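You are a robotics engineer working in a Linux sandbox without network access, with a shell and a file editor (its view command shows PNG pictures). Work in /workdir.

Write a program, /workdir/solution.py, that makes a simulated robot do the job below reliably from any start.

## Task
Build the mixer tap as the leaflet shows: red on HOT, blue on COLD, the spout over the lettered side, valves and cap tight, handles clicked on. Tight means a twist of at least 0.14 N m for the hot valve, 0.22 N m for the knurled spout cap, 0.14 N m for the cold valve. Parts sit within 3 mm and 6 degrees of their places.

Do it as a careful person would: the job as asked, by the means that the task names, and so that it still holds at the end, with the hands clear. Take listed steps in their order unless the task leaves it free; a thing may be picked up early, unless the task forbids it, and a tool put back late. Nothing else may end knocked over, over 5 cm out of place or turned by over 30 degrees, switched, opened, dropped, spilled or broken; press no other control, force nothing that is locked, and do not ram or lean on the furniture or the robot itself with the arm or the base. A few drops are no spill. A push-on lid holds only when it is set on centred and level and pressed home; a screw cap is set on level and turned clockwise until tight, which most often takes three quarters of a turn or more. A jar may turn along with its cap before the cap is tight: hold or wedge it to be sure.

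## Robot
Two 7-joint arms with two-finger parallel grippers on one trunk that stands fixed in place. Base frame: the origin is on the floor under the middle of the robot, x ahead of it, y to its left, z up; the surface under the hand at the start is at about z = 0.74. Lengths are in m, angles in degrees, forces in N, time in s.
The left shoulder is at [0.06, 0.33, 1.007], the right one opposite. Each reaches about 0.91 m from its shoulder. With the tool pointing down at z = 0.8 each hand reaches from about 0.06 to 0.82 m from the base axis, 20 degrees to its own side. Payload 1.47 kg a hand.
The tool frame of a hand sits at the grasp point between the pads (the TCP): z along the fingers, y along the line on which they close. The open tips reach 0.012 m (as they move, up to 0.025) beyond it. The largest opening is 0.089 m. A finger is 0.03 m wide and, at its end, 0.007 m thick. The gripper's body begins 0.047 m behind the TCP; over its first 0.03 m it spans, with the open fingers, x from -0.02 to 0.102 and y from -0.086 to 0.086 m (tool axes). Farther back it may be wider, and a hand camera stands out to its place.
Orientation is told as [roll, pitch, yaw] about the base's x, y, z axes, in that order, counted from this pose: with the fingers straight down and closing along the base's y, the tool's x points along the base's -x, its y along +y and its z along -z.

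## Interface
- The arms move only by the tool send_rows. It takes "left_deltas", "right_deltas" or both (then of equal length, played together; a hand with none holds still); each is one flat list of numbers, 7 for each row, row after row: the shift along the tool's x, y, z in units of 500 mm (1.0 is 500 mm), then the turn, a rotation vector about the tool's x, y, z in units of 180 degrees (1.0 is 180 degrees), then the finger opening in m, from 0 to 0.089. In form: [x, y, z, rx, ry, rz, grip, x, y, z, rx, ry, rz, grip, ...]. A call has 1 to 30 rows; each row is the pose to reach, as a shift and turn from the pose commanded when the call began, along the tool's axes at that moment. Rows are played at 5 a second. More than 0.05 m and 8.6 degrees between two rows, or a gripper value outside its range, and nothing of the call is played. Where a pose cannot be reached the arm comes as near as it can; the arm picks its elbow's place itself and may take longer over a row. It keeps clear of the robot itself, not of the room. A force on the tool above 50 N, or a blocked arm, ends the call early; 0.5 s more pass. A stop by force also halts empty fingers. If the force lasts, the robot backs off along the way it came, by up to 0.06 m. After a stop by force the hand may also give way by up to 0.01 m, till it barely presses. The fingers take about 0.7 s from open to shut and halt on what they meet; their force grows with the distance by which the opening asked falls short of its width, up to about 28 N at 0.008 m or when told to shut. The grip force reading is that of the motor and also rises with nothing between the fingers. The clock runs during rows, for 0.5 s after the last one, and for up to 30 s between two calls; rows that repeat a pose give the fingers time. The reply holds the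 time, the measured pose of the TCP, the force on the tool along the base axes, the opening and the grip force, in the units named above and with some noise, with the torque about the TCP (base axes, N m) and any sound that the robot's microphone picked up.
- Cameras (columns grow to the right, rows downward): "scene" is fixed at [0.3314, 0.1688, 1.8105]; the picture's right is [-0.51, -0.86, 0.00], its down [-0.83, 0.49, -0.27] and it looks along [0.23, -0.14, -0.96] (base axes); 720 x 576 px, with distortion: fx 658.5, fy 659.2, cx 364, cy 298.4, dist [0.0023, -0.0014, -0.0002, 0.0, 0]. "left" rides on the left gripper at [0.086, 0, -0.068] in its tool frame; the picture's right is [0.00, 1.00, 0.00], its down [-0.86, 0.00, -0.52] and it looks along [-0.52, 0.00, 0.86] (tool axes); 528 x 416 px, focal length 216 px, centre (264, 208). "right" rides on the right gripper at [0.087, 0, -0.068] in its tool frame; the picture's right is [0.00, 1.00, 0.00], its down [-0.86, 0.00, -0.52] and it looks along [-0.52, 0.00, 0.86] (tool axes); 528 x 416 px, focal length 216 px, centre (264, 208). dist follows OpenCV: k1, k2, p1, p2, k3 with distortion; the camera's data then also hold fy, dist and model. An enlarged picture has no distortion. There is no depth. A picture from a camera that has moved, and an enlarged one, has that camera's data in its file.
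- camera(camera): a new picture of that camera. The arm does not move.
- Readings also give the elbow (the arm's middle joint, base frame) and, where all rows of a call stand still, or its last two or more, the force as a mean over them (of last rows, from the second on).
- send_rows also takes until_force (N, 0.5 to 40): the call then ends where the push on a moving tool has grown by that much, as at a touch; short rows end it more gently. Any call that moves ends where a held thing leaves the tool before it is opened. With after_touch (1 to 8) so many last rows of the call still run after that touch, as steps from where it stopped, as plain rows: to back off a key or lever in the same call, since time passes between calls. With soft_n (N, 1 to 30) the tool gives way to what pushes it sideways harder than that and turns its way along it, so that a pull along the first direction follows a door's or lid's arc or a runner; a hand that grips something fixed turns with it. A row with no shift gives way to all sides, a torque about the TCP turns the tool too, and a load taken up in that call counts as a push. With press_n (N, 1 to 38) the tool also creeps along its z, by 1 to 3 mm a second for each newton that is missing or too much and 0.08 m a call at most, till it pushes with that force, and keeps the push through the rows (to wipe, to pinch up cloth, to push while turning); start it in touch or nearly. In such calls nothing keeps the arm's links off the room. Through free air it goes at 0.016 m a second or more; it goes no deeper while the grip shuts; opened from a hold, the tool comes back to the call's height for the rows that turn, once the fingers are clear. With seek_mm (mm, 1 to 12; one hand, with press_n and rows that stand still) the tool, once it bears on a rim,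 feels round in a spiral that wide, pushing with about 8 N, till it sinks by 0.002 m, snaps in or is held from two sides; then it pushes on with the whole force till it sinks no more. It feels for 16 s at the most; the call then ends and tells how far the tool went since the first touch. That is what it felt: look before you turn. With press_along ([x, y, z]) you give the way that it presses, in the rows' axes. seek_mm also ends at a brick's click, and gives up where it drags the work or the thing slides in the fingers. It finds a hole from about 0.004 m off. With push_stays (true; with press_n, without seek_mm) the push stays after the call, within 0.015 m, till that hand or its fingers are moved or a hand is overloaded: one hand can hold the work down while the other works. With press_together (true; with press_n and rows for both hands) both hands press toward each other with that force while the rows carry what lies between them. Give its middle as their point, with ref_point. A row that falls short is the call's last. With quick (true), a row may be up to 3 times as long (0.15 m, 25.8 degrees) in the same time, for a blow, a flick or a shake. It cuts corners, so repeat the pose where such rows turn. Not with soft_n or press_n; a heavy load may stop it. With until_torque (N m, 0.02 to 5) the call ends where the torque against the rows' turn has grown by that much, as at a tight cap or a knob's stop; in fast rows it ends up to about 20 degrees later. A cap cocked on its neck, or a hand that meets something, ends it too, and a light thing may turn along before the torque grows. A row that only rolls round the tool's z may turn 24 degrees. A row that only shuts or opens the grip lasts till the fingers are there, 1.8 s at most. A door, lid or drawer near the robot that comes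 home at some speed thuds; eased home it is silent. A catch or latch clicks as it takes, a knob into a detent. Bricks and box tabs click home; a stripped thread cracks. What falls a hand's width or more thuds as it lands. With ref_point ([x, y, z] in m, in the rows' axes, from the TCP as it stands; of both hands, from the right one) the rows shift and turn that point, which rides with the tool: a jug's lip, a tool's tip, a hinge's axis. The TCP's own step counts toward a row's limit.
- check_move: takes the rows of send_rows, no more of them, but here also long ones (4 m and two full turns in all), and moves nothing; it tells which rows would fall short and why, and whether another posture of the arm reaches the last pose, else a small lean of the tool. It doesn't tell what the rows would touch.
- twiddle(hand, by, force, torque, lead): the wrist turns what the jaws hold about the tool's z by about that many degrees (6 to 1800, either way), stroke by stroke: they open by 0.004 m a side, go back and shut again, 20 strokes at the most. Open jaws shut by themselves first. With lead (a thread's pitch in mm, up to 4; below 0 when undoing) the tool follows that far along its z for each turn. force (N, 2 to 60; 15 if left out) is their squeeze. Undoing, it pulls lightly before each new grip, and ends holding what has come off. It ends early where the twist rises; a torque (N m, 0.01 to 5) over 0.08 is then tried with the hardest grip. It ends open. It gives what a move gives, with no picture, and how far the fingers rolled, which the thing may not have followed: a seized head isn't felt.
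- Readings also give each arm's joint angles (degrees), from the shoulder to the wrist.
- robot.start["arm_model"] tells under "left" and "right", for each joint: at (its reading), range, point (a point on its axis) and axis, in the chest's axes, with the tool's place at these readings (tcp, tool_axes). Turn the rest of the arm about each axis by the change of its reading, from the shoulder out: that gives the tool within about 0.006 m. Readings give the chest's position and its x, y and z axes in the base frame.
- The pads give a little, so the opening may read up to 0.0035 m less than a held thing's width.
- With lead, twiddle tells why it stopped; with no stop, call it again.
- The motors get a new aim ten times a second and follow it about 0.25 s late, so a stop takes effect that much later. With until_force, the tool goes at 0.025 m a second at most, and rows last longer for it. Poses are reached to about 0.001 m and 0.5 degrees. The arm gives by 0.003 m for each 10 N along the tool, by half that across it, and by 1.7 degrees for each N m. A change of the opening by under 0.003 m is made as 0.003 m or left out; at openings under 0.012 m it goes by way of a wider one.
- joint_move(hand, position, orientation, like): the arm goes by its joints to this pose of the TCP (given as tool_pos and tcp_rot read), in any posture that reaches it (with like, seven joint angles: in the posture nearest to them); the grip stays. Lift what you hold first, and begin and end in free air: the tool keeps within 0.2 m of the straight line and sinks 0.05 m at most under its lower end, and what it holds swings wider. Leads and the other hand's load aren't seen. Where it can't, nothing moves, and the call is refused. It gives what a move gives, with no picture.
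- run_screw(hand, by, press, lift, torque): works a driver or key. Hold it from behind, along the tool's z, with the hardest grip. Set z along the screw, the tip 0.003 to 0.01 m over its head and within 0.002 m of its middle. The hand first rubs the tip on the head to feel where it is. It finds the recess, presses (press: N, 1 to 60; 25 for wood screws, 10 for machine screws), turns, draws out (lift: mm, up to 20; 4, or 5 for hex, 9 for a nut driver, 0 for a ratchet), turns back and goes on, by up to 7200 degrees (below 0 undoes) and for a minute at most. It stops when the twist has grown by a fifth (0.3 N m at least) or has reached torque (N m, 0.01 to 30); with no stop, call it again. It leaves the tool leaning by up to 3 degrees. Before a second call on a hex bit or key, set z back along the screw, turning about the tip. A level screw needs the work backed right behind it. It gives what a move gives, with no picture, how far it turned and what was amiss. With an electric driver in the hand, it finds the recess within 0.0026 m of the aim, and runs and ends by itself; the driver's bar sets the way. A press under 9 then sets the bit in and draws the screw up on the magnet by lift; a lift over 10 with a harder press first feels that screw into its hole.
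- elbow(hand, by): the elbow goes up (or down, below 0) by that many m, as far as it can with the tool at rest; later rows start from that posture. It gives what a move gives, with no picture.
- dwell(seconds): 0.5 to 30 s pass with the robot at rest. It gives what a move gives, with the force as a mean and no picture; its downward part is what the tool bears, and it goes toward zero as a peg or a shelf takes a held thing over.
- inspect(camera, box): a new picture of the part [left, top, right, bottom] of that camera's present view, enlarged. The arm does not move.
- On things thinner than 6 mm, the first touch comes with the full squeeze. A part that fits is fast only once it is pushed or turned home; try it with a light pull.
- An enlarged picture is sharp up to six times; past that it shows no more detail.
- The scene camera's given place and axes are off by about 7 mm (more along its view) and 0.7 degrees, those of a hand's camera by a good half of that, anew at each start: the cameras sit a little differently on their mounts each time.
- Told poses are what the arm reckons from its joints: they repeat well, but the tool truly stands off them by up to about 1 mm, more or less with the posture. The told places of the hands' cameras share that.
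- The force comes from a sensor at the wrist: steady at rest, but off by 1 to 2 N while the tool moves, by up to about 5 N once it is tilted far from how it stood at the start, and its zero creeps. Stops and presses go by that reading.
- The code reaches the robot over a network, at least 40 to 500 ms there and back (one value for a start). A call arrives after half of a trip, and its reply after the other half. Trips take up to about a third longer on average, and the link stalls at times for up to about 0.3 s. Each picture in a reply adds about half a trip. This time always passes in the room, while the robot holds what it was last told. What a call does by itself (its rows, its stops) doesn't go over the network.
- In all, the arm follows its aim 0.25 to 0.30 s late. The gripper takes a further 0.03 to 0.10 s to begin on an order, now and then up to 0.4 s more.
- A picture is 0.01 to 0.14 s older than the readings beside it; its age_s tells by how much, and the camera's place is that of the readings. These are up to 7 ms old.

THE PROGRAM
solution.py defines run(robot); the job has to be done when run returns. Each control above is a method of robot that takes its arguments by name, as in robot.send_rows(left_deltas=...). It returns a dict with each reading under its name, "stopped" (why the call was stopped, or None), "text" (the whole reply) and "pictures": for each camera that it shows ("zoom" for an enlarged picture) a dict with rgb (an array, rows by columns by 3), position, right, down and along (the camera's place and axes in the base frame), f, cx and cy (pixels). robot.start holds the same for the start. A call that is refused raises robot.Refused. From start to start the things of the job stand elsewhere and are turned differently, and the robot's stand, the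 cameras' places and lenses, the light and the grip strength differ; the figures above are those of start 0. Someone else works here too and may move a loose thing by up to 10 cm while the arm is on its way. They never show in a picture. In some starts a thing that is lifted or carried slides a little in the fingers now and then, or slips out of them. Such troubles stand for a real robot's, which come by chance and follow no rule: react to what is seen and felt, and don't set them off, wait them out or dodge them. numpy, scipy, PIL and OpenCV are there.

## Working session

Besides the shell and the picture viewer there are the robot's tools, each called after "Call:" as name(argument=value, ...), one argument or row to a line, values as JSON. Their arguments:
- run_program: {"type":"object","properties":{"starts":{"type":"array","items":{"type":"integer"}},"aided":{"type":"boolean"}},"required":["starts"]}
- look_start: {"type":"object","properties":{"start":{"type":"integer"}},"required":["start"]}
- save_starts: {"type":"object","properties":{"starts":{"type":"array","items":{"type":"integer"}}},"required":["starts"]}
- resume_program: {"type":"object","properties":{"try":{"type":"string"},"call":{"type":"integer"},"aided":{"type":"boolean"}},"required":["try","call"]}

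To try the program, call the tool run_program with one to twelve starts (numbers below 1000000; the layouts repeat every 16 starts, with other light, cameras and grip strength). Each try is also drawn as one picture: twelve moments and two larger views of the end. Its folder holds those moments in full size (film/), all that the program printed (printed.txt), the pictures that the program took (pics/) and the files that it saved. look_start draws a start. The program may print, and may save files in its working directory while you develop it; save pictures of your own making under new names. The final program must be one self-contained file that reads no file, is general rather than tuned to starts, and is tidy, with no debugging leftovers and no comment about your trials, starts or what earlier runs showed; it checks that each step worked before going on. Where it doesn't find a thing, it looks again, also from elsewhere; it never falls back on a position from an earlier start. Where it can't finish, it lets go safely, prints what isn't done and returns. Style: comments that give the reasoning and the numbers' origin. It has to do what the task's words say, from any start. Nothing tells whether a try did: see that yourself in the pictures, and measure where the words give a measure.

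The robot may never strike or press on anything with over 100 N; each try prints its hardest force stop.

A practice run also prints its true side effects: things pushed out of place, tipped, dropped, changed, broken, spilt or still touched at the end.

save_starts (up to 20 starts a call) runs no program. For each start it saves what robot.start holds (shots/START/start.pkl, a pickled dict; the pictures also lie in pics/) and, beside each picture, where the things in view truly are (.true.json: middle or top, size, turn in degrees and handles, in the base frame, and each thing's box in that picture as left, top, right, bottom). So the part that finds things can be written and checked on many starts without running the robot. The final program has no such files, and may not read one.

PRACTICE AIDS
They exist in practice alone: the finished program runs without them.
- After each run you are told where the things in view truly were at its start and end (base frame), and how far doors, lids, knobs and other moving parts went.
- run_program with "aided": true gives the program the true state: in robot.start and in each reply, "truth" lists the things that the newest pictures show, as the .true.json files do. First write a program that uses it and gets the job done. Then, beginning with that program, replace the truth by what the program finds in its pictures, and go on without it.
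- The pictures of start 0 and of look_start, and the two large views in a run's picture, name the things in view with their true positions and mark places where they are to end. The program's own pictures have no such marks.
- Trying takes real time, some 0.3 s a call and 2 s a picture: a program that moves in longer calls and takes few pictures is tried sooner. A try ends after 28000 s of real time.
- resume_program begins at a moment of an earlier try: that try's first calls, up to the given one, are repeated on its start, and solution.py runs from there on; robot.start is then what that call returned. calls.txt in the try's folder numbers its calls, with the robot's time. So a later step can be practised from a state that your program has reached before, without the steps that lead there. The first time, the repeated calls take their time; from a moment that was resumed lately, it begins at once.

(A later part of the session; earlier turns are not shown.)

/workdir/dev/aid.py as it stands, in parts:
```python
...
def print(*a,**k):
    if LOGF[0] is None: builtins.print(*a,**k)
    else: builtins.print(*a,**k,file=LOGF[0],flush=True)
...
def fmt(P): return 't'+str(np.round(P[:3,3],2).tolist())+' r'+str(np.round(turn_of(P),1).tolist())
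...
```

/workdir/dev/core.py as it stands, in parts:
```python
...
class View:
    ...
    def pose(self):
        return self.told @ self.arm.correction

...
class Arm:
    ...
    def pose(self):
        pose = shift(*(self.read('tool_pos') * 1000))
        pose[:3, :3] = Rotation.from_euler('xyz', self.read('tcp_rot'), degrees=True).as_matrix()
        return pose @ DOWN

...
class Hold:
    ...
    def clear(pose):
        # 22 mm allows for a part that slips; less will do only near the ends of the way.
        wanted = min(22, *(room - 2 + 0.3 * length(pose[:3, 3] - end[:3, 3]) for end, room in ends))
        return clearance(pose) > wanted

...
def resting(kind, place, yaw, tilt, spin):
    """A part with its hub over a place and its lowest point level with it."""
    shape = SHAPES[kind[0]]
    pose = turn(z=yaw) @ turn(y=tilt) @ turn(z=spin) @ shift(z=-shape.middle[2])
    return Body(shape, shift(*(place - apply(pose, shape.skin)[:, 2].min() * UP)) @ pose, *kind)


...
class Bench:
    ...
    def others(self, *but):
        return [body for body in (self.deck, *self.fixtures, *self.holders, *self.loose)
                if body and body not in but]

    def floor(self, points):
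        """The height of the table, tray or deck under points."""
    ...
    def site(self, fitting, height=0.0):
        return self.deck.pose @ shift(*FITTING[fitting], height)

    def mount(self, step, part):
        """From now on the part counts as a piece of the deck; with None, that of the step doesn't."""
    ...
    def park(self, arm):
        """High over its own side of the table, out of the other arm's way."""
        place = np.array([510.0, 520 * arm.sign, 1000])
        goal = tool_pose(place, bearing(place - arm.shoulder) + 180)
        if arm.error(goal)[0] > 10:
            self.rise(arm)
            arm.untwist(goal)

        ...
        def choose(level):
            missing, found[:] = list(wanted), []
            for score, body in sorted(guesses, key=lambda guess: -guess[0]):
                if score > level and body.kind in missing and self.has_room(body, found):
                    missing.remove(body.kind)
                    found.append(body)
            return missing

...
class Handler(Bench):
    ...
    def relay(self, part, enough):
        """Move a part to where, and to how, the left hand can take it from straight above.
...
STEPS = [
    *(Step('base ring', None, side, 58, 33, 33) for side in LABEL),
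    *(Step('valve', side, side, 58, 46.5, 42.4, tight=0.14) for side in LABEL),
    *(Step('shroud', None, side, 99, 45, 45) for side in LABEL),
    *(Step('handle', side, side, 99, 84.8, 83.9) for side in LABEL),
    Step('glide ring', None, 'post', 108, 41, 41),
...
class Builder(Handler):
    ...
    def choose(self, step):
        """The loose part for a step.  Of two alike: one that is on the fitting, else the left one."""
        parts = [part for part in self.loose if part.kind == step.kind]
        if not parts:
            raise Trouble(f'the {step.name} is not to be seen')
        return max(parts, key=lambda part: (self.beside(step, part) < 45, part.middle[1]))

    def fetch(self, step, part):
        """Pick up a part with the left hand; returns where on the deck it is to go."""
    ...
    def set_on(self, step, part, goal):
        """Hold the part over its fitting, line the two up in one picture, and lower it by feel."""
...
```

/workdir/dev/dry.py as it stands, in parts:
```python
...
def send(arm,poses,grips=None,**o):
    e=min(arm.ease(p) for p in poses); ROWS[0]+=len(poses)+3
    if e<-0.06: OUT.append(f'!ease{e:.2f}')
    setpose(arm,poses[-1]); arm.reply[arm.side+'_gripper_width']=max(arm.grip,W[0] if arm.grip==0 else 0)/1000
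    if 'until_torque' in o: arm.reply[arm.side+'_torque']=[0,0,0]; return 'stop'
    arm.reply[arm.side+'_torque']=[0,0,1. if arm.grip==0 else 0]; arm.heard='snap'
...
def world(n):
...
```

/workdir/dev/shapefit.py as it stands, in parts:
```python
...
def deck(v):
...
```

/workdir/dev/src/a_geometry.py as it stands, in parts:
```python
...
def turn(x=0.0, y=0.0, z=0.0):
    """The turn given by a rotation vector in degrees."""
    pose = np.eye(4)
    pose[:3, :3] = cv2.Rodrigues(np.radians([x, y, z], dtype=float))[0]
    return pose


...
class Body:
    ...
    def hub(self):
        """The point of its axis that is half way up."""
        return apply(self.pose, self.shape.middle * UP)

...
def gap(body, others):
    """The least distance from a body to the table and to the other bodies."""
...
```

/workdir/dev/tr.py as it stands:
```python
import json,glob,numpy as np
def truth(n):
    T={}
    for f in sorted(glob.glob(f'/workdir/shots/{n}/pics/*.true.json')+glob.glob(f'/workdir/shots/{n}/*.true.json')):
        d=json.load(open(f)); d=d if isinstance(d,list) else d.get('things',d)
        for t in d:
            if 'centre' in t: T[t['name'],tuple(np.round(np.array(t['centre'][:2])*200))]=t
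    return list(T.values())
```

```bash
cd /workdir/dev; for f in build.py dry.py dryall.sh aid.py aid2.py x4.py x5.py x6.py sv.py t5.py t7.py; do echo "=== $f"; cat $f; done
```

```text
=== build.py
import sys,glob
s=''.join(open(f).read() for f in sorted(glob.glob('/workdir/dev/src/*.py')))
open('/workdir/dev/core.py','w').write(s)
for f in sys.argv[1:]: s+='\n'+open(f).read()
open('/workdir/solution.py','w').write(s)
=== dry.py
# dry.py n n n : kinematic dry run of the whole job from the true layout (no physics, no vision)
from off import *
import core
from tr import truth
exec(open('/workdir/dev/aid.py').read().split('def truth_bodies')[1].join(['def truth_bodies','']).split('def run')[0])
V=len(sys.argv)>1 and sys.argv[1]=='-v'
def setpose(arm,pose):
    arm.reply=dict(arm.reply); arm.reply[arm.side+'_tool_pos']=pose[:3,3]/1000
    arm.reply[arm.side+'_tcp_rot']=Rotation.from_matrix((pose@DOWN)[:3,:3]).as_euler('xyz',degrees=True)
    arm.reply[arm.side+'_joint angles']=[0]*7
W=[0]; OUT=[]; ROWS=[0]
def send(arm,poses,grips=None,**o):
    e=min(arm.ease(p) for p in poses); ROWS[0]+=len(poses)+3
    if e<-0.06: OUT.append(f'!ease{e:.2f}')
    setpose(arm,poses[-1]); arm.reply[arm.side+'_gripper_width']=max(arm.grip,W[0] if arm.grip==0 else 0)/1000
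    if 'until_torque' in o: arm.reply[arm.side+'_torque']=[0,0,0]; return 'stop'
    arm.reply[arm.side+'_torque']=[0,0,1. if arm.grip==0 else 0]; arm.heard='snap'
Arm.send=send; Arm.untwist=setpose; Arm.view=lambda *a:None; Arm.push=lambda s,*a:None
core.LOG=lambda *a:None
_co=Handler.close_on
def co(s,arm,tool,width,*a,**k): W[0]=width; return _co(s,arm,tool,width,*a,**k)
Handler.close_on=co
for k in ('calibrate','sight','in_hand','see_deck'): setattr(Builder,k,lambda *a,**k:None)
def look_on(s,step,part):
    place=s.site(step.fitting,step.home); part.pose=place@turn(z=bearing((inverse(place)@part.pose)[:3,0])); return inverse(place)@part.pose
Builder.look_on=look_on
_plan=Handler.plan; LAST={}
def plan(s,arm,part,goals,leans,*a,**k):
    r=_plan(s,arm,part,goals,leans,*a,**k)
    if r.arm: LAST[id(r.hold)]=r
    if V: print('  plan',arm.side,part.name,len(goals),leans[0],round(r.score,2))
    return r
Handler.plan=plan
_pick=Handler.pick
def pick(s,arm,part,hold):
    OUT.append(f"{arm.side[0].upper()}{LAST[id(hold)].score*10:.0f}"+(f"/{length(yaw_and_lean(part.pose@hold.pose)[1]):.0f}" if length(yaw_and_lean(part.pose@hold.pose)[1])>3 else '')+('e' if hold.width>54 and part.name=='valve' else '')+('n' if hold.spare<5 else ''))
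    return _pick(s,arm,part,hold)
Handler.pick=pick
def world(n):
    B=Builder(FakeRobot(load_start(n))); TB=[]
    for b in truth_bodies(truth(n)):
        if all(b.name!=o.name or length(b.middle-o.middle)>15 for o in TB): TB.append(b)
    B.deck=[b for b in TB if b.name=='deck'][0]
    B.loose=[b for b in TB if b.name in WAIST]
    g=lambda k,c=None:[b for b in B.loose if b.name==k and b.colour==c][0]
    T=[shift(*g('glide ring').pose[:2,3],TABLE)@turn(z=bearing(g('cap').hub-g('handle','red').hub)-90)@shift(-21),
       shift(*g('spout').pose[:2,3],TABLE)@turn(z=bearing(g('spout').pose[:3,0])+90)@shift(-46,-2)]
    B.fixtures=[Body(SHAPES['leaflet'],shift(max(T[0][0,3],T[1][0,3])+160,(T[0][1,3]+T[1][1,3])/2+30,TABLE),'leaflet')]+[Body(SHAPES['tray'],P@turn(z=90),'tray') for P in T]
    for P in T: B.holders.append(Body(SHAPES['collar'],P@shift(-74,-4 if P[1,3]>0 else 6,4),'collar'))
    B.holders+=[Body(SHAPES['peg'],b.pose@shift(x=116),'peg') for b in B.loose if b.name=='spout']
    return B
if __name__=='__main__':
  for n in [int(a) for a in sys.argv[1:] if a.isdigit()]:
    B=world(n); t=time.time(); OUT.clear(); ROWS[0]=0
    try: B.park(B.right); B.park(B.left); B.look_at(B.left,B.deck.middle,270,270); B.draw_deck(); OUT.append(f'drawn{B.drawn:.0f}')
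    except Trouble as e: OUT.append(f'<{e}>')
    for step in STEPS:
        OUT.append('|'+step.name[:2])
        try: B.clicked=False; p=B.choose(step); B.set_on(step,p,B.fetch(step,p)); B.fasten(step,p); B.mount(step,p)
        except Trouble as e:
            OUT.append(f'<{e}>'); B.held=None
            parts=[p for p in B.loose if (p.name,p.colour)==(step.name,step.colour)]
            if parts: p=max(parts,key=lambda p:p.middle[1]); p.pose=B.site(step.fitting,step.home)@turn(z=-90); B.mount(step,p)
            B.left.grip=OPEN; B.left.send([shift(z=100)@B.left.pose])
    print(n,f'{time.time()-t:.0f}s {ROWS[0]/5:.0f}s',' '.join(OUT),flush=True)
=== dryall.sh
cd /workdir/dev; (python3 dry.py 0 1 2 3 4 5 6 7 > /tmp/a.txt 2>&1 &  python3 dry.py 8 9 10 11 12 13 14 15 > /tmp/b.txt 2>&1; wait); cat /tmp/a.txt /tmp/b.txt | cut -c1-300
=== aid.py
# ---- development helpers (not part of the final program)
import pickle, time, traceback
import builtins, sys
LOGF=[None]; NOTES=[]
def print(*a,**k):
    if LOGF[0] is None: builtins.print(*a,**k)
    else: builtins.print(*a,**k,file=LOGF[0],flush=True)
class Recorder:
    def __init__(s, robot):
        s.r=robot; s.Refused=robot.Refused; s.start=robot.start; s.log=[]; s.last=robot.start
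    def __getattr__(s,name):
        def call(**k):
            r=getattr(s.r,name)(**k)
            d=dict(r); d['pictures']={c:{a:b for a,b in p.items() if a!='rgb'} for c,p in r.get('pictures',{}).items()}
            s.log.append((name,k,d))
            if 'left_tool_pos' in r: s.last=r
            return r
        return call
    def dump(s):
        pickle.dump((s.start,s.log),open('log.pkl','wb')); pickle.dump(NOTES,open('notes.pkl','wb'))
def fmt(P): return 't'+str(np.round(P[:3,3],2).tolist())+' r'+str(np.round(turn_of(P),1).tolist())
def state(arm,tag=''):
    L,h=arm.reply,arm.side
    extra=[l for l in L['text'].split('\n') if not l.startswith(('t:','left_','right_','chest','left joints','right joints','stopped'))]
    print(f"#{len(getattr(arm.robot,'log',[]))} {tag} t={L['t']} p={np.round(arm.pose[:3,3],1).tolist()} r={L[h+'_tcp_rot']} F={L[h+'_wrist_force']} T={L[h+'_torque']} w={arm.width:.1f} gf={L[h+'_grasp_force']} {(L['stopped'] or '')[:60]}",*extra)
def truth_bodies(truth):
    out=[]
    for t in truth:
        if 'yaw' not in t: continue
        n=t['name']; c=np.array(t['centre'])*1000; yaw=t['yaw']; tilt=t['tilt']; foot=t['foot_top_z'][0]*1000
        colour='red' if n.startswith('hot') else 'blue' if n.startswith('cold') else None
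        key=[k for k in ('deck','base ring','shroud','glide ring','neck spout','valve','handle','cap','tray','leaflet') if n.endswith(k)]
        if not key: continue
        k=key[0].replace('neck ','')
        if k=='valve' and tilt>20: P=shift(*c)@turn(z=yaw-90)@turn(y=tilt)@turn(z=90)@shift(z=-28)
        elif k=='spout': P=shift(c[0],c[1],foot)@turn(z=yaw-90)@shift(x=-55)
        elif k=='leaflet':
            P=shift(c[0],c[1],TABLE)@turn(z=wrapped(yaw+90,180))@shift(x=-96)
        else: P=shift(c[0],c[1],foot)@turn(z=yaw)
        out.append(Body(SHAPES[k],P,k,colour))
    return out
go=run
def run(robot):
    robot=Recorder(robot); LOGF[0]=open('log.txt','w')
    try: go(robot)
    except Exception:
        print(traceback.format_exc()); builtins.print(traceback.format_exc().strip().split('\n')[-1])
    finally: robot.dump()
=== aid2.py
# ---- development: logging
LOG=print
def spy(cls,name,after):
    f=getattr(cls,name)
    def g(*a,**k):
        r=f(*a,**k); after(r,*a,**k); return r
    setattr(cls,name,g)
def ncall(x): return len(getattr(x.robot,'log',[]))
def _send(r,arm,poses,grips=None,**o):
    if len(poses) in (4,5) and arm.grip==0 and length(turn_of(inverse(poses[0])@poses[1]))>.5 and length((poses[0]-poses[1])[:3,3])<.1: state(arm,'wind')
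    elif o or r or arm.reply.get('heard') or arm.reply[arm.side+'_wrist_force'][2]>8: state(arm,str(o))
spy(Arm,'send',_send)
spy(Arm,'set_grip',lambda r,arm,w: w==0 and state(arm,f'grip {w:.0f}'))
spy(Handler,'plan',lambda r,s,arm,part,goals,leans,*a,**k: print('plan',arm.side,part.name,part.colour,round(leans[0]),round(r.score,2), (r.hold.width,r.hold.spare,np.round(yaw_and_lean(part.pose@r.hold.pose)[1]).tolist(),r.goal[:2,3].round().tolist()) if r.arm else ''))
MERIT=[0]
_merit=merit
def merit(*a,**k):
    MERIT[0]=_merit(*a,**k); return MERIT[0]
def snapshot(s):
    f=lambda B:[(b.name,b.colour,b.pose.copy()) for b in B]
    return dict(deck=s.deck.pose.copy(),fitted=f(s.fitted.values()),loose=f(s.loose),fixtures=f(s.fixtures),holders=f(s.holders),corr=(s.left.correction,s.right.correction))
def watch(cls,name,which):
    f=getattr(cls,name)
    def g(s,*a,**k):
        b=which(s,*a); p=b.pose.copy(); ok='FAIL'; snap=snapshot(s)
        try:
            r=f(s,*a,**k); ok=''; return r
        finally:
            NOTES.append(dict(snap,what=name,call=ncall(s),name=b.name,colour=b.colour,before=p,after=b.pose.copy(),ok=ok,index=s.loose.index(b) if b in s.loose else -1))
            d=shift(*-b.shape.middle)@inverse(p)@b.pose@shift(*b.shape.middle)
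            print(f'   {name} #{ncall(s)}',b.name,fmt(d),round(MERIT[0],2),ok,('=> '+fmt(r)) if not ok and name=='look_on' else '')
    setattr(cls,name,g)
watch(Handler,'sight',lambda s,arm,part:part); watch(Handler,'in_hand',lambda s,arm,part,*a:part)
watch(Builder,'see_deck',lambda s,*a:s.deck); watch(Builder,'look_on',lambda s,step,part,*a:part)
spy(Bench,'calibrate',lambda r,s,arm: print('calibrated',arm.side,fmt(arm.correction),round(MERIT[0],2),'deck',fmt(s.deck.pose)))
spy(Bench,'survey',lambda r,s,*a: (NOTES.append(dict(snapshot(s),what='survey',call=ncall(s))),print(f'survey #{ncall(s)}',' '.join(f'{b.name[:4]}{b.hub.round().astype(int).tolist()}{round(b.tilt) or str()}'.replace(' ','') for b in s.fixtures+s.holders+s.loose))))
_install=Builder.install
def _inst(s,step,*a,**k):
    print(f'==== {step} #{ncall(s)} t={s.left.reply["t"]}'); s.robot.dump(); return _install(s,step,*a,**k)
Builder.install=_inst
=== x4.py
_go=go
def go(robot):
    jobs=[]; init=Builder.__init__
    def keep(s,r): init(s,r); jobs.append(s)
    Builder.__init__=keep
    _go(robot)
    job=jobs[0]; builtins.print(len(job.fitted),'fitted')
=== x5.py
_go=go
def go(robot):
    jobs=[]; init=Builder.__init__
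    def keep(s,r): init(s,r); jobs.append(s)
    Builder.__init__=keep
    _go(robot)
    job=jobs[0]; builtins.print(len(job.fitted),'fitted')
    if len(job.fitted)<11: return
    arm=job.left
    job.mount(CAP,None); part=Body(SHAPES['cap'],job.site('post',95),'cap'); job.loose.append(part)
    low,high=job.yaws_at(CAP,part,99.5,48)
    tool=tool_pose(job.site('post',99.5+tip_reach(38))[:3,3],(low+high)/2-20)
    arm.grip=52.; job.travel(arm,shift(z=45)@tool); arm.feel(shift(z=40)@tool,tool); arm.send([tool]*3)
    zero=arm.read('torque')[2]; arm.set_grip(SHUT); y0=yaw_and_lean(arm.pose)[0]; out='UNDO'
    for by in [-2]*25+[2]*32:
        arm.send([arm.pose@turn(z=by/2)@shift(z=by/480)]+[arm.pose@turn(z=by)@shift(z=by/240)]*3)
        out+=f" {wrapped(yaw_and_lean(arm.pose)[0]-y0):.0f}:{(arm.read('torque')[2]-zero)*100:.0f}"
    print(out); job.let_go(arm)
=== x6.py
# stress: drop each kind of part once on its way
import random, os
DROPPED=set(); CUR=[None]
_travel=Bench.travel
def _trav(s,arm,goal,held=None):
    if held and CUR[0] not in DROPPED and random.random()<.7:
        DROPPED.add(CUR[0]); s.park(s.right if arm is s.left else s.left)
        rows=arm.through(route(arm,goal,s.others(held),held),40.); k=random.randint(1,len(rows))
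        before=inverse(arm.pose)@held.pose
        arm.send(rows[:k]+rows[k:k+3],[0.]*k+[arm.width+8]*len(rows[k:k+3]))
        held.pose=arm.pose@before
        arm.set_grip(arm.width+4); arm.move(shift(z=30)@arm.pose); arm.set_grip(0)
        print(f'DROP {held.name} at',(rows[k-1]@before)[:3,3].round().tolist())
        raise Trouble('forced drop')
    return _travel(s,arm,goal,held)
Bench.travel=_trav
_inst0=Builder.install
def _inst1(s,step,*a,**k):
    CUR[0]=step; ok=_inst0(s,step,*a,**k)
    if not ok: print('FAILED',step)
    return ok
Builder.install=_inst1
=== sv.py
# sv.py RUN x y z ... : the sharpest two views of a point in the run's last survey, with the loose parts drawn
from lo import *
def survey_views(run,which=-1):
    rb=Replay('/workdir/runs/'+run); B,N,at=restore(run); ns=[n for n in N if n['what']=='survey']; n=ns[which]; at(n); V=[]; last=None
    first=n['call']-1; k=0
    while k<30:
        k+=rb.rec[first][0]=='inspect'; first-=1
    for i in range(first-8,n['call']):
        nm,kw,r=rb.rec[i]
        if 'left_tool_pos' in r: last=r
        if nm=='inspect' and i>first:
            B.left.reply=B.right.reply=last; V.append(View(rb.reply(i)['pictures']['zoom'],getattr(B,kw['camera'])))
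    return B,V,ns
CASES={'018_start52':(718,132,795),'018_start55':(639,282,796),'018_start57':(609,52,754),'018_start50':(541,326,764),'018_start62':(676,253,759),'018_start59':(639,22,760),'018_start53':(603,283,756),'018_start56':(249,210,753)}
if __name__=='__main__':
    ims=[]
    for run,p in CASES.items():
        B,V,ns=survey_views(run); p=np.array(p,float)
        near=[b for b in B.loose if length(b.hub-p)<50]; print(run,[(b.name,b.hub.round().tolist(),round(b.tilt)) for b in near])
        for v in (showing(V,p,2)+V[:2])[:2]:
            (u,w),s=v.project(p); im=draw(v,near,[],3); u,w=int(np.clip(u*3,190,528*3-190)),int(np.clip(w*3,150,416*3-150)); ims.append(im[w-150:w+150,u-190:u+190])
    mont(ims,4,'/workdir/pics/a.png')
=== t5.py
from off import *
import core
from replay import Replay
from tr import truth
exec(open('/workdir/dev/aid.py').read().split('def truth_bodies')[1].join(['def truth_bodies','']).split('def run')[0])
run=sys.argv[1]; n=int(run.split('start')[1])%16
rb=Replay('/workdir/runs/'+run); B=Builder(rb); A={'left':B.left,'right':B.right}
V=[]; last=rb.start
def mk(side,reply,pic): A[side].reply=reply; return View(pic,A[side])
for i,(nm,k,r) in enumerate(rb.rec):
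    if 'left_tool_pos' in r: last=r
    for c,p in (rb.reply(i)['pictures'] if r.get('pictures') else {}).items():
        if k['camera']!='scene' and len(V)<54: V.append(mk(k['camera'],last,p))
if run<'011': V=V[32:42]+V[12:32]+V[42:]+V[:12]
q=iter(V)
B.photograph=lambda *a:[next(q) for _ in range(10)]
B.look_at_deck=lambda *a:[next(q) for _ in range(4)]
sc={}
_id=core.identify
def idf(*a):
    r=_id(*a); sc[id(r[1])]=r[0]; keep.append(r); return r
keep=[]; core.identify=idf
t=time.time(); B.survey([(s.name,s.colour) for s in STEPS],0)
TB=truth_bodies(truth(n)); s=f'{run} {time.time()-t:.0f}s '
for b in [B.deck]+B.loose:
    tb=min([x for x in TB if x.name==b.name],key=lambda x:length(x.middle-b.middle))
    s+=f"{b.name[:4]} {sc.get(id(b),0):.2f} {(b.middle-tb.middle).round().astype(int).tolist()}{round(b.tilt) or ''}; ".replace(', ',',')
ok=[b.middle for b in B.loose+B.holders]
print(s,len(B.loose),[b.name for b in B.holders],'false',round(max([r[0] for r in keep if r[1] and min(length(np.array(ok)-r[1].middle))>30],default=0),2))
pickle.dump([(b.name,b.colour,b.pose) for b in [B.deck]+B.fixtures+B.holders+B.loose],open(f'/workdir/dev/lay{n}.pkl','wb'))
if len(sys.argv)>2: print([(r[1].name,round(r[0],2),r[1].middle.round().tolist()) for r in keep if r[0]>.45 and r[1] not in B.loose],len(keep))
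import resource; print('peak MB',resource.getrusage(resource.RUSAGE_SELF).ru_maxrss//1024)
=== t7.py
from sv import *
ims=[]
for run,p in CASES.items():
    if run[-2:] not in sys.argv[1:]: continue
    B,V,ns=survey_views(run); p=np.array(p,float)
    kind={'62':('handle','red'),'59':('handle','blue'),'56':('valve','red')}.get(run[-2:],('base ring',None))
    place=np.r_[p[:2]+(7,-6),B.floor(p)]; near=showing(V,place+10*UP); t=time.time()
    if not near: print(run,'no views'); continue
    F=[(round(merit(b,near,[B.deck]),2),b) for b in as_fallen(kind,near,place,[B.deck])]
    m,b=max(F,key=lambda f:f[0]); print(run,len(near),f'{time.time()-t:.0f}s',m,(b.middle-p).round(1),round(b.tilt),'gap',round(gap(b,[B.deck]+B.fixtures),1),[(m,round(b.tilt)) for m,b in F],'laid',round(identify(kind,as_laid,near,place,[B.deck])[0],2))
    for v in near[:2]:
        (u,w),s=v.project(p); im=draw(v,[b],[B.deck],3); u,w=int(np.clip(u*3,190,528*3-190)),int(np.clip(w*3,150,416*3-150)); ims.append(im[w-150:w+150,u-190:u+190])
mont(ims,4,f'/workdir/pics/a{sys.argv[1]}.png')
```

```bash
cd /workdir; sed -i "s/print('  plan',arm.side,part.name,len(goals),leans\[0\],round(r.score,2))/print('  plan',arm.side,part.name,leans[0],a,round(r.score,2))/" dev/dry.py; python3 dev/build.py; time sh dev/dryall.sh; cat dev/lo.py dev/off.py dev/replay.py
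```

```text
0 9s 412s !ease-0.07 drawn0 |ba L8 |ba L10 |va L3/35 L10 |va R3/15e L4/33 L10 |sh L10 |sh R9 L6 |ha L10 |ha R9 L6 |gl L10 |sp R3 L5/11 |ca L10
1 9s 394s drawn0 |ba L10 |ba L10 |va L10/15 R9/35 L8 |va L4/35 L10 |sh L10 |sh R10 L7 |ha L10 |ha L3 |gl L10 |sp R10 L6/11 |ca L10
2 10s 394s drawn0 |ba L10 |ba L10 |va L5/15n L4/35 L10 |va R10 L4/35 L10 |sh L10 |sh L3 |ha L10 |ha L6 |gl L10 |sp R5 L6/11 |ca L10
3 8s 395s drawn0 |ba L8 |ba L10 |va L10/15 L3/35 L10 |va R2/31n L10 |sh L10 |sh R8 L6 |ha L9 |ha L10 |gl L10 |sp R7 L6/11 |ca L10
4 11s 454s drawn42 |ba L8 |ba L10 |va L5/35 L7 |va R3/15e L7/47 L10 |sh L9 |sh R10 L10 |ha L5 |ha R9/12 L9 |gl L8 |sp R2 L6/11 |ca L10/24 L10
5 7s 391s drawn0 |ba L10 |ba L10 |va L4/35 L10 |va L8/45 L10 |sh L8 |sh R9 L10 |ha L8 |ha R10 L10 |gl L10 |sp R6 L4/11 |ca L10
6 8s 398s !ease-0.09 drawn0 |ba L10 |ba L10 |va L3n L3/35 L10 |va R8/35 L8 |sh L10 |sh R10 L7 |ha L9 |ha L3 |gl L10 |sp R10 L6/11 |ca L10
7 6s 422s drawn0 |ba L10 |ba L10 |va L9/15 R5/24 L7 |va L4/35 L10 |sh L4 |sh R10 L7 |ha L10 |ha L3 |gl L10 |sp R5 L6/11 |ca L10
8 7s 397s !ease-0.21 drawn0 |ba L8 |ba L10 |va L3/45 L10 |va L3/35 L10 |sh L10 |sh R8 L8 |ha L10 |ha R8 L8 |gl L10 |sp R3 L5/11 |ca L10
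9 8s 386s drawn0 |ba L10 |ba L10 |va L2e L4/45 L10 |va R2/24n L9 |sh L10 |sh R10 L7 |ha L10 |ha L5 |gl L10 |sp R7 L6/11 |ca L10
10 8s 410s !ease-0.49 drawn0 |ba L8 |ba L8 |va L3/15e L6/56 L10 |va L4/24 L6 |sh L10 |sh R10 L7 |ha L10 |ha R10 L5 |gl L10 |sp R5 L6/11 |ca L10
11 7s 377s !ease-0.16 drawn0 |ba L8 |ba L10 |va L5/60 L7 |va R5/35 L9 |sh L4 |sh R10 L8 |ha L6 |ha L3 |gl L10 |sp R7 L6/11 |ca L10
12 6s 374s !ease-0.19 drawn0 |ba L8 |ba L10 |va L3/45 L10 |va R4/30 L7 |sh L8 |sh R9 L6 |ha L10 |ha L7 |gl L10 |sp R5 L6/11 |ca L10
13 8s 391s !ease-0.39 !ease-0.07 drawn0 |ba L8 |ba L10 |va L3/15e R7/38 L8 |va R3/31n L8 |sh L4 |sh R9 L8 |ha L10 |ha L7 |gl L10 |sp R9 L6/11 |ca L10
14 8s 419s !ease-0.52 drawn42 |ba L7 |ba R10 L7 |va L5/24 L6 |va L5/24 L10 |sh L7 |sh R10 L8 |ha L5 |ha R9 L7 |gl L10 |sp R7 L5/11 |ca L10
15 9s 432s !ease-0.19 drawn0 |ba L8 |ba L9 |va L3/35 L10 |va R3/15e L4/33 L10 |sh L9/24 L8 |sh R9 L6 |ha L10 |ha R9 L6 |gl L10 |sp R3 L5/11 |ca L10
# helpers: rebuild the job's state at a note of a run
from off import *
import core
from replay import Replay
def restore(run):
    rb=Replay('/workdir/runs/'+run); N=pickle.load(open(f'/workdir/runs/{run}/notes.pkl','rb')); B=Builder(rb)
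    def at(n):
        mk=lambda L:[Body(SHAPES[a],p.copy(),a,c) for a,c,p in L]
        B.deck=Body(deck_shape(),n['deck'].copy(),'deck'); B.loose=mk(n['loose']); B.fixtures=mk(n['fixtures']); B.holders=mk(n['holders'])
        B.fitted={[s for s in STEPS if s.name==b.name and length(b.pose[:2,3]-FITTING[s.fitting])<20][0]:b for b in mk(n['fitted'])}; B.mount(None,None)
        B.left.correction,B.right.correction=n['corr']; i=n['call']-1
        while rb.rec[i][0]!='inspect': i-=1
        j=i
        while 'left_tool_pos' not in rb.rec[j][2]: j-=1
        B.left.reply=B.right.reply=rb.rec[j][2]; arm=getattr(B,rb.rec[i][1]['camera'])
        return View(rb.reply(i)['pictures']['zoom'],arm)
    return B,N,at
import sys,pickle,time
sys.path.insert(0,'/workdir/dev')
from core import *
from mont import mont
class FakeRobot:
    def __init__(s,start): s.start=start
def load_start(n): return pickle.load(open(f'/workdir/shots/{n}/start.pkl','rb'))
def mkview(arm,pic,width=89):
    pose=camera_pose(pic)@inverse(arm.mount)
    arm.reply=dict(arm.reply)
    arm.reply[arm.side+'_tool_pos']=pose[:3,3]/1000
    arm.reply[arm.side+'_tcp_rot']=Rotation.from_matrix((pose@DOWN)[:3,:3]).as_euler('xyz',degrees=True)
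    arm.reply[arm.side+'_gripper_width']=width/1000
    return View(pic,arm)
def draw(view,bodies,others=(),scale=1):
    im=cv2.resize(view.rgb,None,fx=scale,fy=scale,interpolation=cv2.INTER_CUBIC) if scale!=1 else view.rgb.copy()
    im=np.ascontiguousarray(im)
    for b in bodies:
        p,t=view.edges(b,[o for o in others if o is not b])
        if not len(p): continue
        sh=view.shows(p)
        for (u,v),s in zip((view.project(p)[0]+.5)*scale-.5,sh):
            if abs(u)<3000 and abs(v)<3000: cv2.circle(im,(int(round(u*16)),int(round(v*16))),18,(0,255,0) if s else (255,0,255),-1,cv2.LINE_AA,4)
    return im
def fmt(P): return 't'+str(np.round(P[:3,3],2))+' r'+str(np.round(turn_of(P),2))
"""Replay a recorded run offline:  from replay import *; rb=Replay('runs/005_start0')"""
import sys,pickle,glob,os,time
import numpy as np, cv2
sys.path.insert(0,'/workdir/dev')
from mont import mont
class End(BaseException): pass
class Replay:
    class Refused(Exception): pass
    def __init__(s,run):
        s.start,s.rec=pickle.load(open(f'{run}/log.pkl','rb')); s.i=0; s.run=run
        s.files=sorted([f for f in glob.glob(f'{run}/pics/*.png') if not os.path.basename(f).startswith('000_')],key=lambda f:int(os.path.basename(f).split('_')[0]))
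        s.at={}; k=0
        for i,(n,a,r) in enumerate(s.rec):
            for c in r.get('pictures',{}): s.at[i,c]=s.files[k]; k+=1
    def reply(s,i):
        r=dict(s.rec[i][2]); r['pictures']={c:dict(p,rgb=cv2.imread(s.at[i,c])[:,:,::-1].copy()) for c,p in r['pictures'].items()}
        return r
    def __getattr__(s,name):
        def call(**k):
            # moves may differ in number: skip ahead to the next recorded call of this kind, but never past a picture
            if s.i>=len(s.rec): raise End()
            if name=='inspect':
                while s.i<len(s.rec) and s.rec[s.i][0]!='inspect': s.i+=1
                if s.i>=len(s.rec): raise End()
            elif s.rec[s.i][0]=='inspect':
                j=s.i
                while s.rec[j][0]=='inspect': j-=1
                return s.reply(j)
            s.i+=1
            return s.reply(s.i-1)
        return call
def load(path='/workdir/solution.py'):
    import types
    m=types.ModuleType('sol'); exec(compile(open(path).read(),path,'exec'),m.__dict__); return m
def draw(view,bodies,others=(),label=''):
    im=np.ascontiguousarray(view.rgb.copy())
    for b in bodies:
        p,t=view.edges(b,[o for o in others if o is not b])
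        if not len(p): continue
        for (u,v),s in zip(view.project(p)[0],view.shows(p)):
            if abs(u)<3000 and abs(v)<3000: cv2.circle(im,(int(round(u*16)),int(round(v*16))),20,(0,255,0) if s else (255,0,255),-1,cv2.LINE_AA,4)
    cv2.putText(im,label,(4,18),0,.6,(255,255,0),2)
    return im
def spy_fit(m,rb,ims):
    fit=m.fit
    def f(body,views,reaches,prior,others=(),*a,**k):
        r=fit(body,views,reaches,prior,others,*a,**k)
        ims.append((rb.i,r.name,draw(views[-1],[r],others,f'#{rb.i} {r.name}'))); return r
    m.fit=f
real	1m8.692s
user	2m7.120s
sys	0m2.549s
```

```bash
cd /workdir/dev; cat > dry2.py <<'EOF'
# dry2.py seed : fetch of parts that lie in odd ways
from dry import *
rng=np.random.default_rng(int(sys.argv[1]))
ATT={'base ring':[(180,0),(15,0),(25,0),(165,0),(0,0)],'glide ring':[(20,0),(90,0),(0,0)],'shroud':[(180,0),(90,0),(0,0),(15,0)],'cap':[(180,0),(150,0),(90,0),(0,0)],
     'handle':[(56,45),(165,45),(180,0),(165,0),(0,0)],'valve':[(90,30),(77,30),(0,0),(103,30)],'spout':[(90,90),(90,270),(80,90),(100,270),(11.3,0)]}
names=sys.argv[2:] or ATT
for name in names:
  for tilt,spin in ATT[name]:
    res=[]
    for rep in range(5):
        n=int(rng.integers(16)); B=world(n); step=[s for s in STEPS if s.name==name][-1]
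        for s in STEPS[:STEPS.index(step)]:
            p=B.choose(s); p.pose=B.site(s.fitting,s.home)@turn(z=-90); B.mount(s,p)
        part=B.choose(step); B.loose.remove(part)
        while 1:
            pl=np.array([rng.uniform(330,720),rng.uniform(-250,500),0.]); pl[2]=B.floor(pl)+.2
            b=resting(step.kind,pl,rng.uniform(0,360),tilt,spin)
            if gap(b,B.others())>-.1: break
        B.loose.append(b); OUT.clear(); t=time.time()
        try: B.park(B.right); B.park(B.left); B.left.send([B.left.pose]); OUT.clear(); B.set_on(step,b,B.fetch(step,b)); ok=''
        except Trouble as e: ok=f'<{str(e)[:22]} n{n} {pl.round().astype(int).tolist()}>'
        res.append(' '.join(OUT)+ok+(f' {time.time()-t:.0f}s' if time.time()-t>8 else ''))
    print(name,tilt,spin,' | '.join(res),flush=True)
EOF
(python3 dry2.py 1 'base ring' 'glide ring' shroud cap > /tmp/a.txt 2>&1 & python3 dry2.py 2 handle valve spout > /tmp/b.txt 2>&1; wait); cat /tmp/a.txt /tmp/b.txt | cut -c1-330
```

```text
base ring 180 0 R4/60 R10/15 L0/60 L10 14s | L2/35 R10/15 R10/15 R10/15<the base ring cannot b n8 [490, 162, 740]> 9s | R5/60 R10/15 L0/60 L10 9s | <no way to grip the bas n12 [688, -220, 744]> 10s | R7/55 R10/15 R10/15 R10/15<the base ring cannot b n13 [354, 231, 740]>
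base ring 15 0 L10 | L8/11 | L8/7 | L8/7 | L10
base ring 25 0 R9 L10 | R10 L5 | R9 L6 | R9 L6 | L9/6 L9
base ring 165 0 L2/17n R10/15 R10/15 R10/15<the base ring cannot b n10 [646, 6, 740]> | L3/15 L2/60 L10 | L6/36 R10/15 R10/15 R10/15<the base ring cannot b n3 [559, 380, 744]> 13s | L3/15 R10/15 R10/15 R10/15<the base ring cannot b n9 [409, -37, 740]> | L3/15 L3/60 L10
base ring 0 0 L10 | L10 | L8 | L10 | L10
glide ring 20 0 L8/10 L10 | L7/10 L7 | L10 L9 | L8/10 L10 | <no way to grip the gli n0 [683, -237, 744]>
glide ring 90 0 L10/15 R10/15 R10/15 R10/15<the glide ring cannot  n7 [432, 387, 740]> | R6/15 R10/15 R10/15 R10/15<the glide ring cannot  n15 [627, -230, 744]> | L10/15 R10/15 R10/15 R10/15<the glide ring cannot  n7 [566, 396, 744]> | L10 L10 L10 L10<the glide ring cannot  n5 [565, -34, 740]> | L10/15 R10 R10 R10<the glide ring
glide ring 0 0 L3 | L4 | L4 | L3 | L10
shroud 180 0 R7/55 L7/56 L10 13s | L5/55 L6/56 L10 14s | L8/55 L7/56 L7 10s | L4/45 L5/56 L10 11s | R2/55 L7/56 L7 11s
shroud 90 0 R8/35 L8 | R5/56 L8 | R7 L4/38 L10 | R5/15 L10/15 L10/15 L10/15<the shroud cannot be t n8 [624, 3, 740]> | R7/60 L6
shroud 0 0 L10/24 L8 | L10 | L10 | L10 | L10
shroud 15 0 L9 | R10 L10 | L8/4 | L10 | L8/7
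cap 180 0 R7/60 L5/35 L10 | L6/60 L4/35 L10 8s | L8/60 L3/35 L10 23s | L6/60 R5/35 L7 9s | L7/60 L4/35 L10 21s
cap 150 0 L4/17n L3/30 L10 | L4 L4/35 L10 | <no way to grip the cap n8 [531, -22, 740]> 58s | L4/14 L5/24 L10 | L5/15 L4/35 L10
cap 90 0 L4/30 L10 | R6/35 L3 | L4/30 L10 | R6/55 L7 | L10 L3/35 L10
cap 0 0 L6 | L6 | L10/24 L10 | L10 | L9
handle 56 45 <no way to grip the han n13 [352, -44, 740]> | <no way to grip the han n4 [591, 67, 740]> | <no way to grip the han n14 [465, 133, 740]> | <no way to grip the han n15 [514, 270, 744]> | <no way to grip the han n7 [409, 413, 740]>
handle 165 45 <no way to grip the han n1 [531, 195, 740]> | L5/56n R8/35 L9 | <no way to grip the han n7 [345, 276, 740]> | L5/36n R8/35 L9 | L5/36n L7/35 L10
handle 180 0 L5/60 L8/45 L10 | R3/60<no free way for the ri n9 [369, 88, 740]> | L4/60n L9/45 L10 | L2/60 L9/45 L10 | <no way to grip the han n8 [352, 486, 740]>
handle 165 0 <no way to grip the han n1 [454, -213, 740]> | <no way to grip the han n15 [412, 80, 740]> | <no way to grip the han n5 [705, -205, 744]> | <no way to grip the han n15 [631, -202, 744]> | <no way to grip the han n9 [711, 211, 740]>
handle 0 0 L10 | L5 | L10/24 L10 | L10 | L4
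valve 90 30 R3/24 L8 | L4/35 L10 | R5/35 L9 | <no way to grip the val n5 [705, 283, 744]> | L2/24 L10
valve 77 30 L6/35 L10 | L9/45 L10 | R9/35 L8 | L5/24 L10 | L3/12 L10
valve 0 0 L8 | L6 | L10 | L6 | L10
valve 103 30 R10 L4/35 L10 | L9 L4/45 L10 | L10 L4/35 L10 | L4/60 L10 | R10 L3/35 L10
spout 90 90 L5/45 L6/11 | R7/28 L8/11 | R7/38 L6/11 | R7/38 L5/11 | L5/33 L7/33<no free way for the le n0 [352, 317, 740]>
spout 90 270 R4/55 L7/11 | R7/38 L6/11 | L6/21 R9/35 L8/11 | L7/38 L7/11 | L6/38 L6/11
spout 80 90 R9/45 L4/11 8s | L7/19 L5/11 | R7/45 L4/11 | R10/35 L5/11 | L10 L7/38 L6/11
spout 100 270 R6/56 L7/11 | L7/47 L8/11 | L3/38 L8/11 | L3/41 L8/11 | L9/15 R7/38 L6/11
spout 11.3 0 R9/11 L6/11 | L9/11 | L4/11 | L9/11 | R3/11 L6/11
```

```bash
cd /workdir/dev; cat > /tmp/e.py <<'EOF'
import sys; sys.path.insert(0,'/workdir/dev'); sys.argv=['x','-v']
import dry
from dry import *
B=world(8); step=STEPS[5]
for s in STEPS[:5]:
    p=B.choose(s); p.pose=B.site(s.fitting,s.home)@turn(z=-90); B.mount(s,p)
part=B.choose(step); B.loose.remove(part)
for yaw in (0,90,200):
    b=resting(step.kind,np.array([624,3,740.2]),yaw,90,0); B.loose.append(b)
    B.park(B.right); B.park(B.left)
    try:
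        for e in (.2,.1):
            B.relay(b,e); print(b.hub.round(),b.pose[:3,2].round(2))
            if b.tilt<5: break
    except Trouble as e: print(e)
    B.loose.remove(b)
print(fmt(B.deck.pose))
EOF
python3 /tmp/e.py
```

```text
  plan left shroud 0 (True,) 0.0
  plan right shroud 0 (True,) 0.0
  plan left shroud 0 (False,) 0.48
  plan right shroud 0 (False,) 0.53
[370. -50. 760.] [0.77 0.63 0.  ]
  plan left shroud 0 (True,) 0.36
  plan right shroud 0 (True,) 0.08
[ 370. -100.  758.] [0. 0. 1.]
  plan left shroud 0 (True,) 0.0
  plan right shroud 0 (True,) 0.0
  plan left shroud 0 (False,) 0.96
  plan right shroud 0 (False,) 0.93
[ 370. -100.  760.] [0.81 0.59 0.  ]
  plan left shroud 0 (True,) 0.64
  plan right shroud 0 (True,) 0.12
[ 370. -100.  758.] [0. 0. 1.]
  plan left shroud 0 (True,) 0.52
  plan right shroud 0 (True,) 0.22
[ 370. -100.  758.] [0. 0. 1.]
t[553.  89. 740.] r[ 0.  0. 17.]
```

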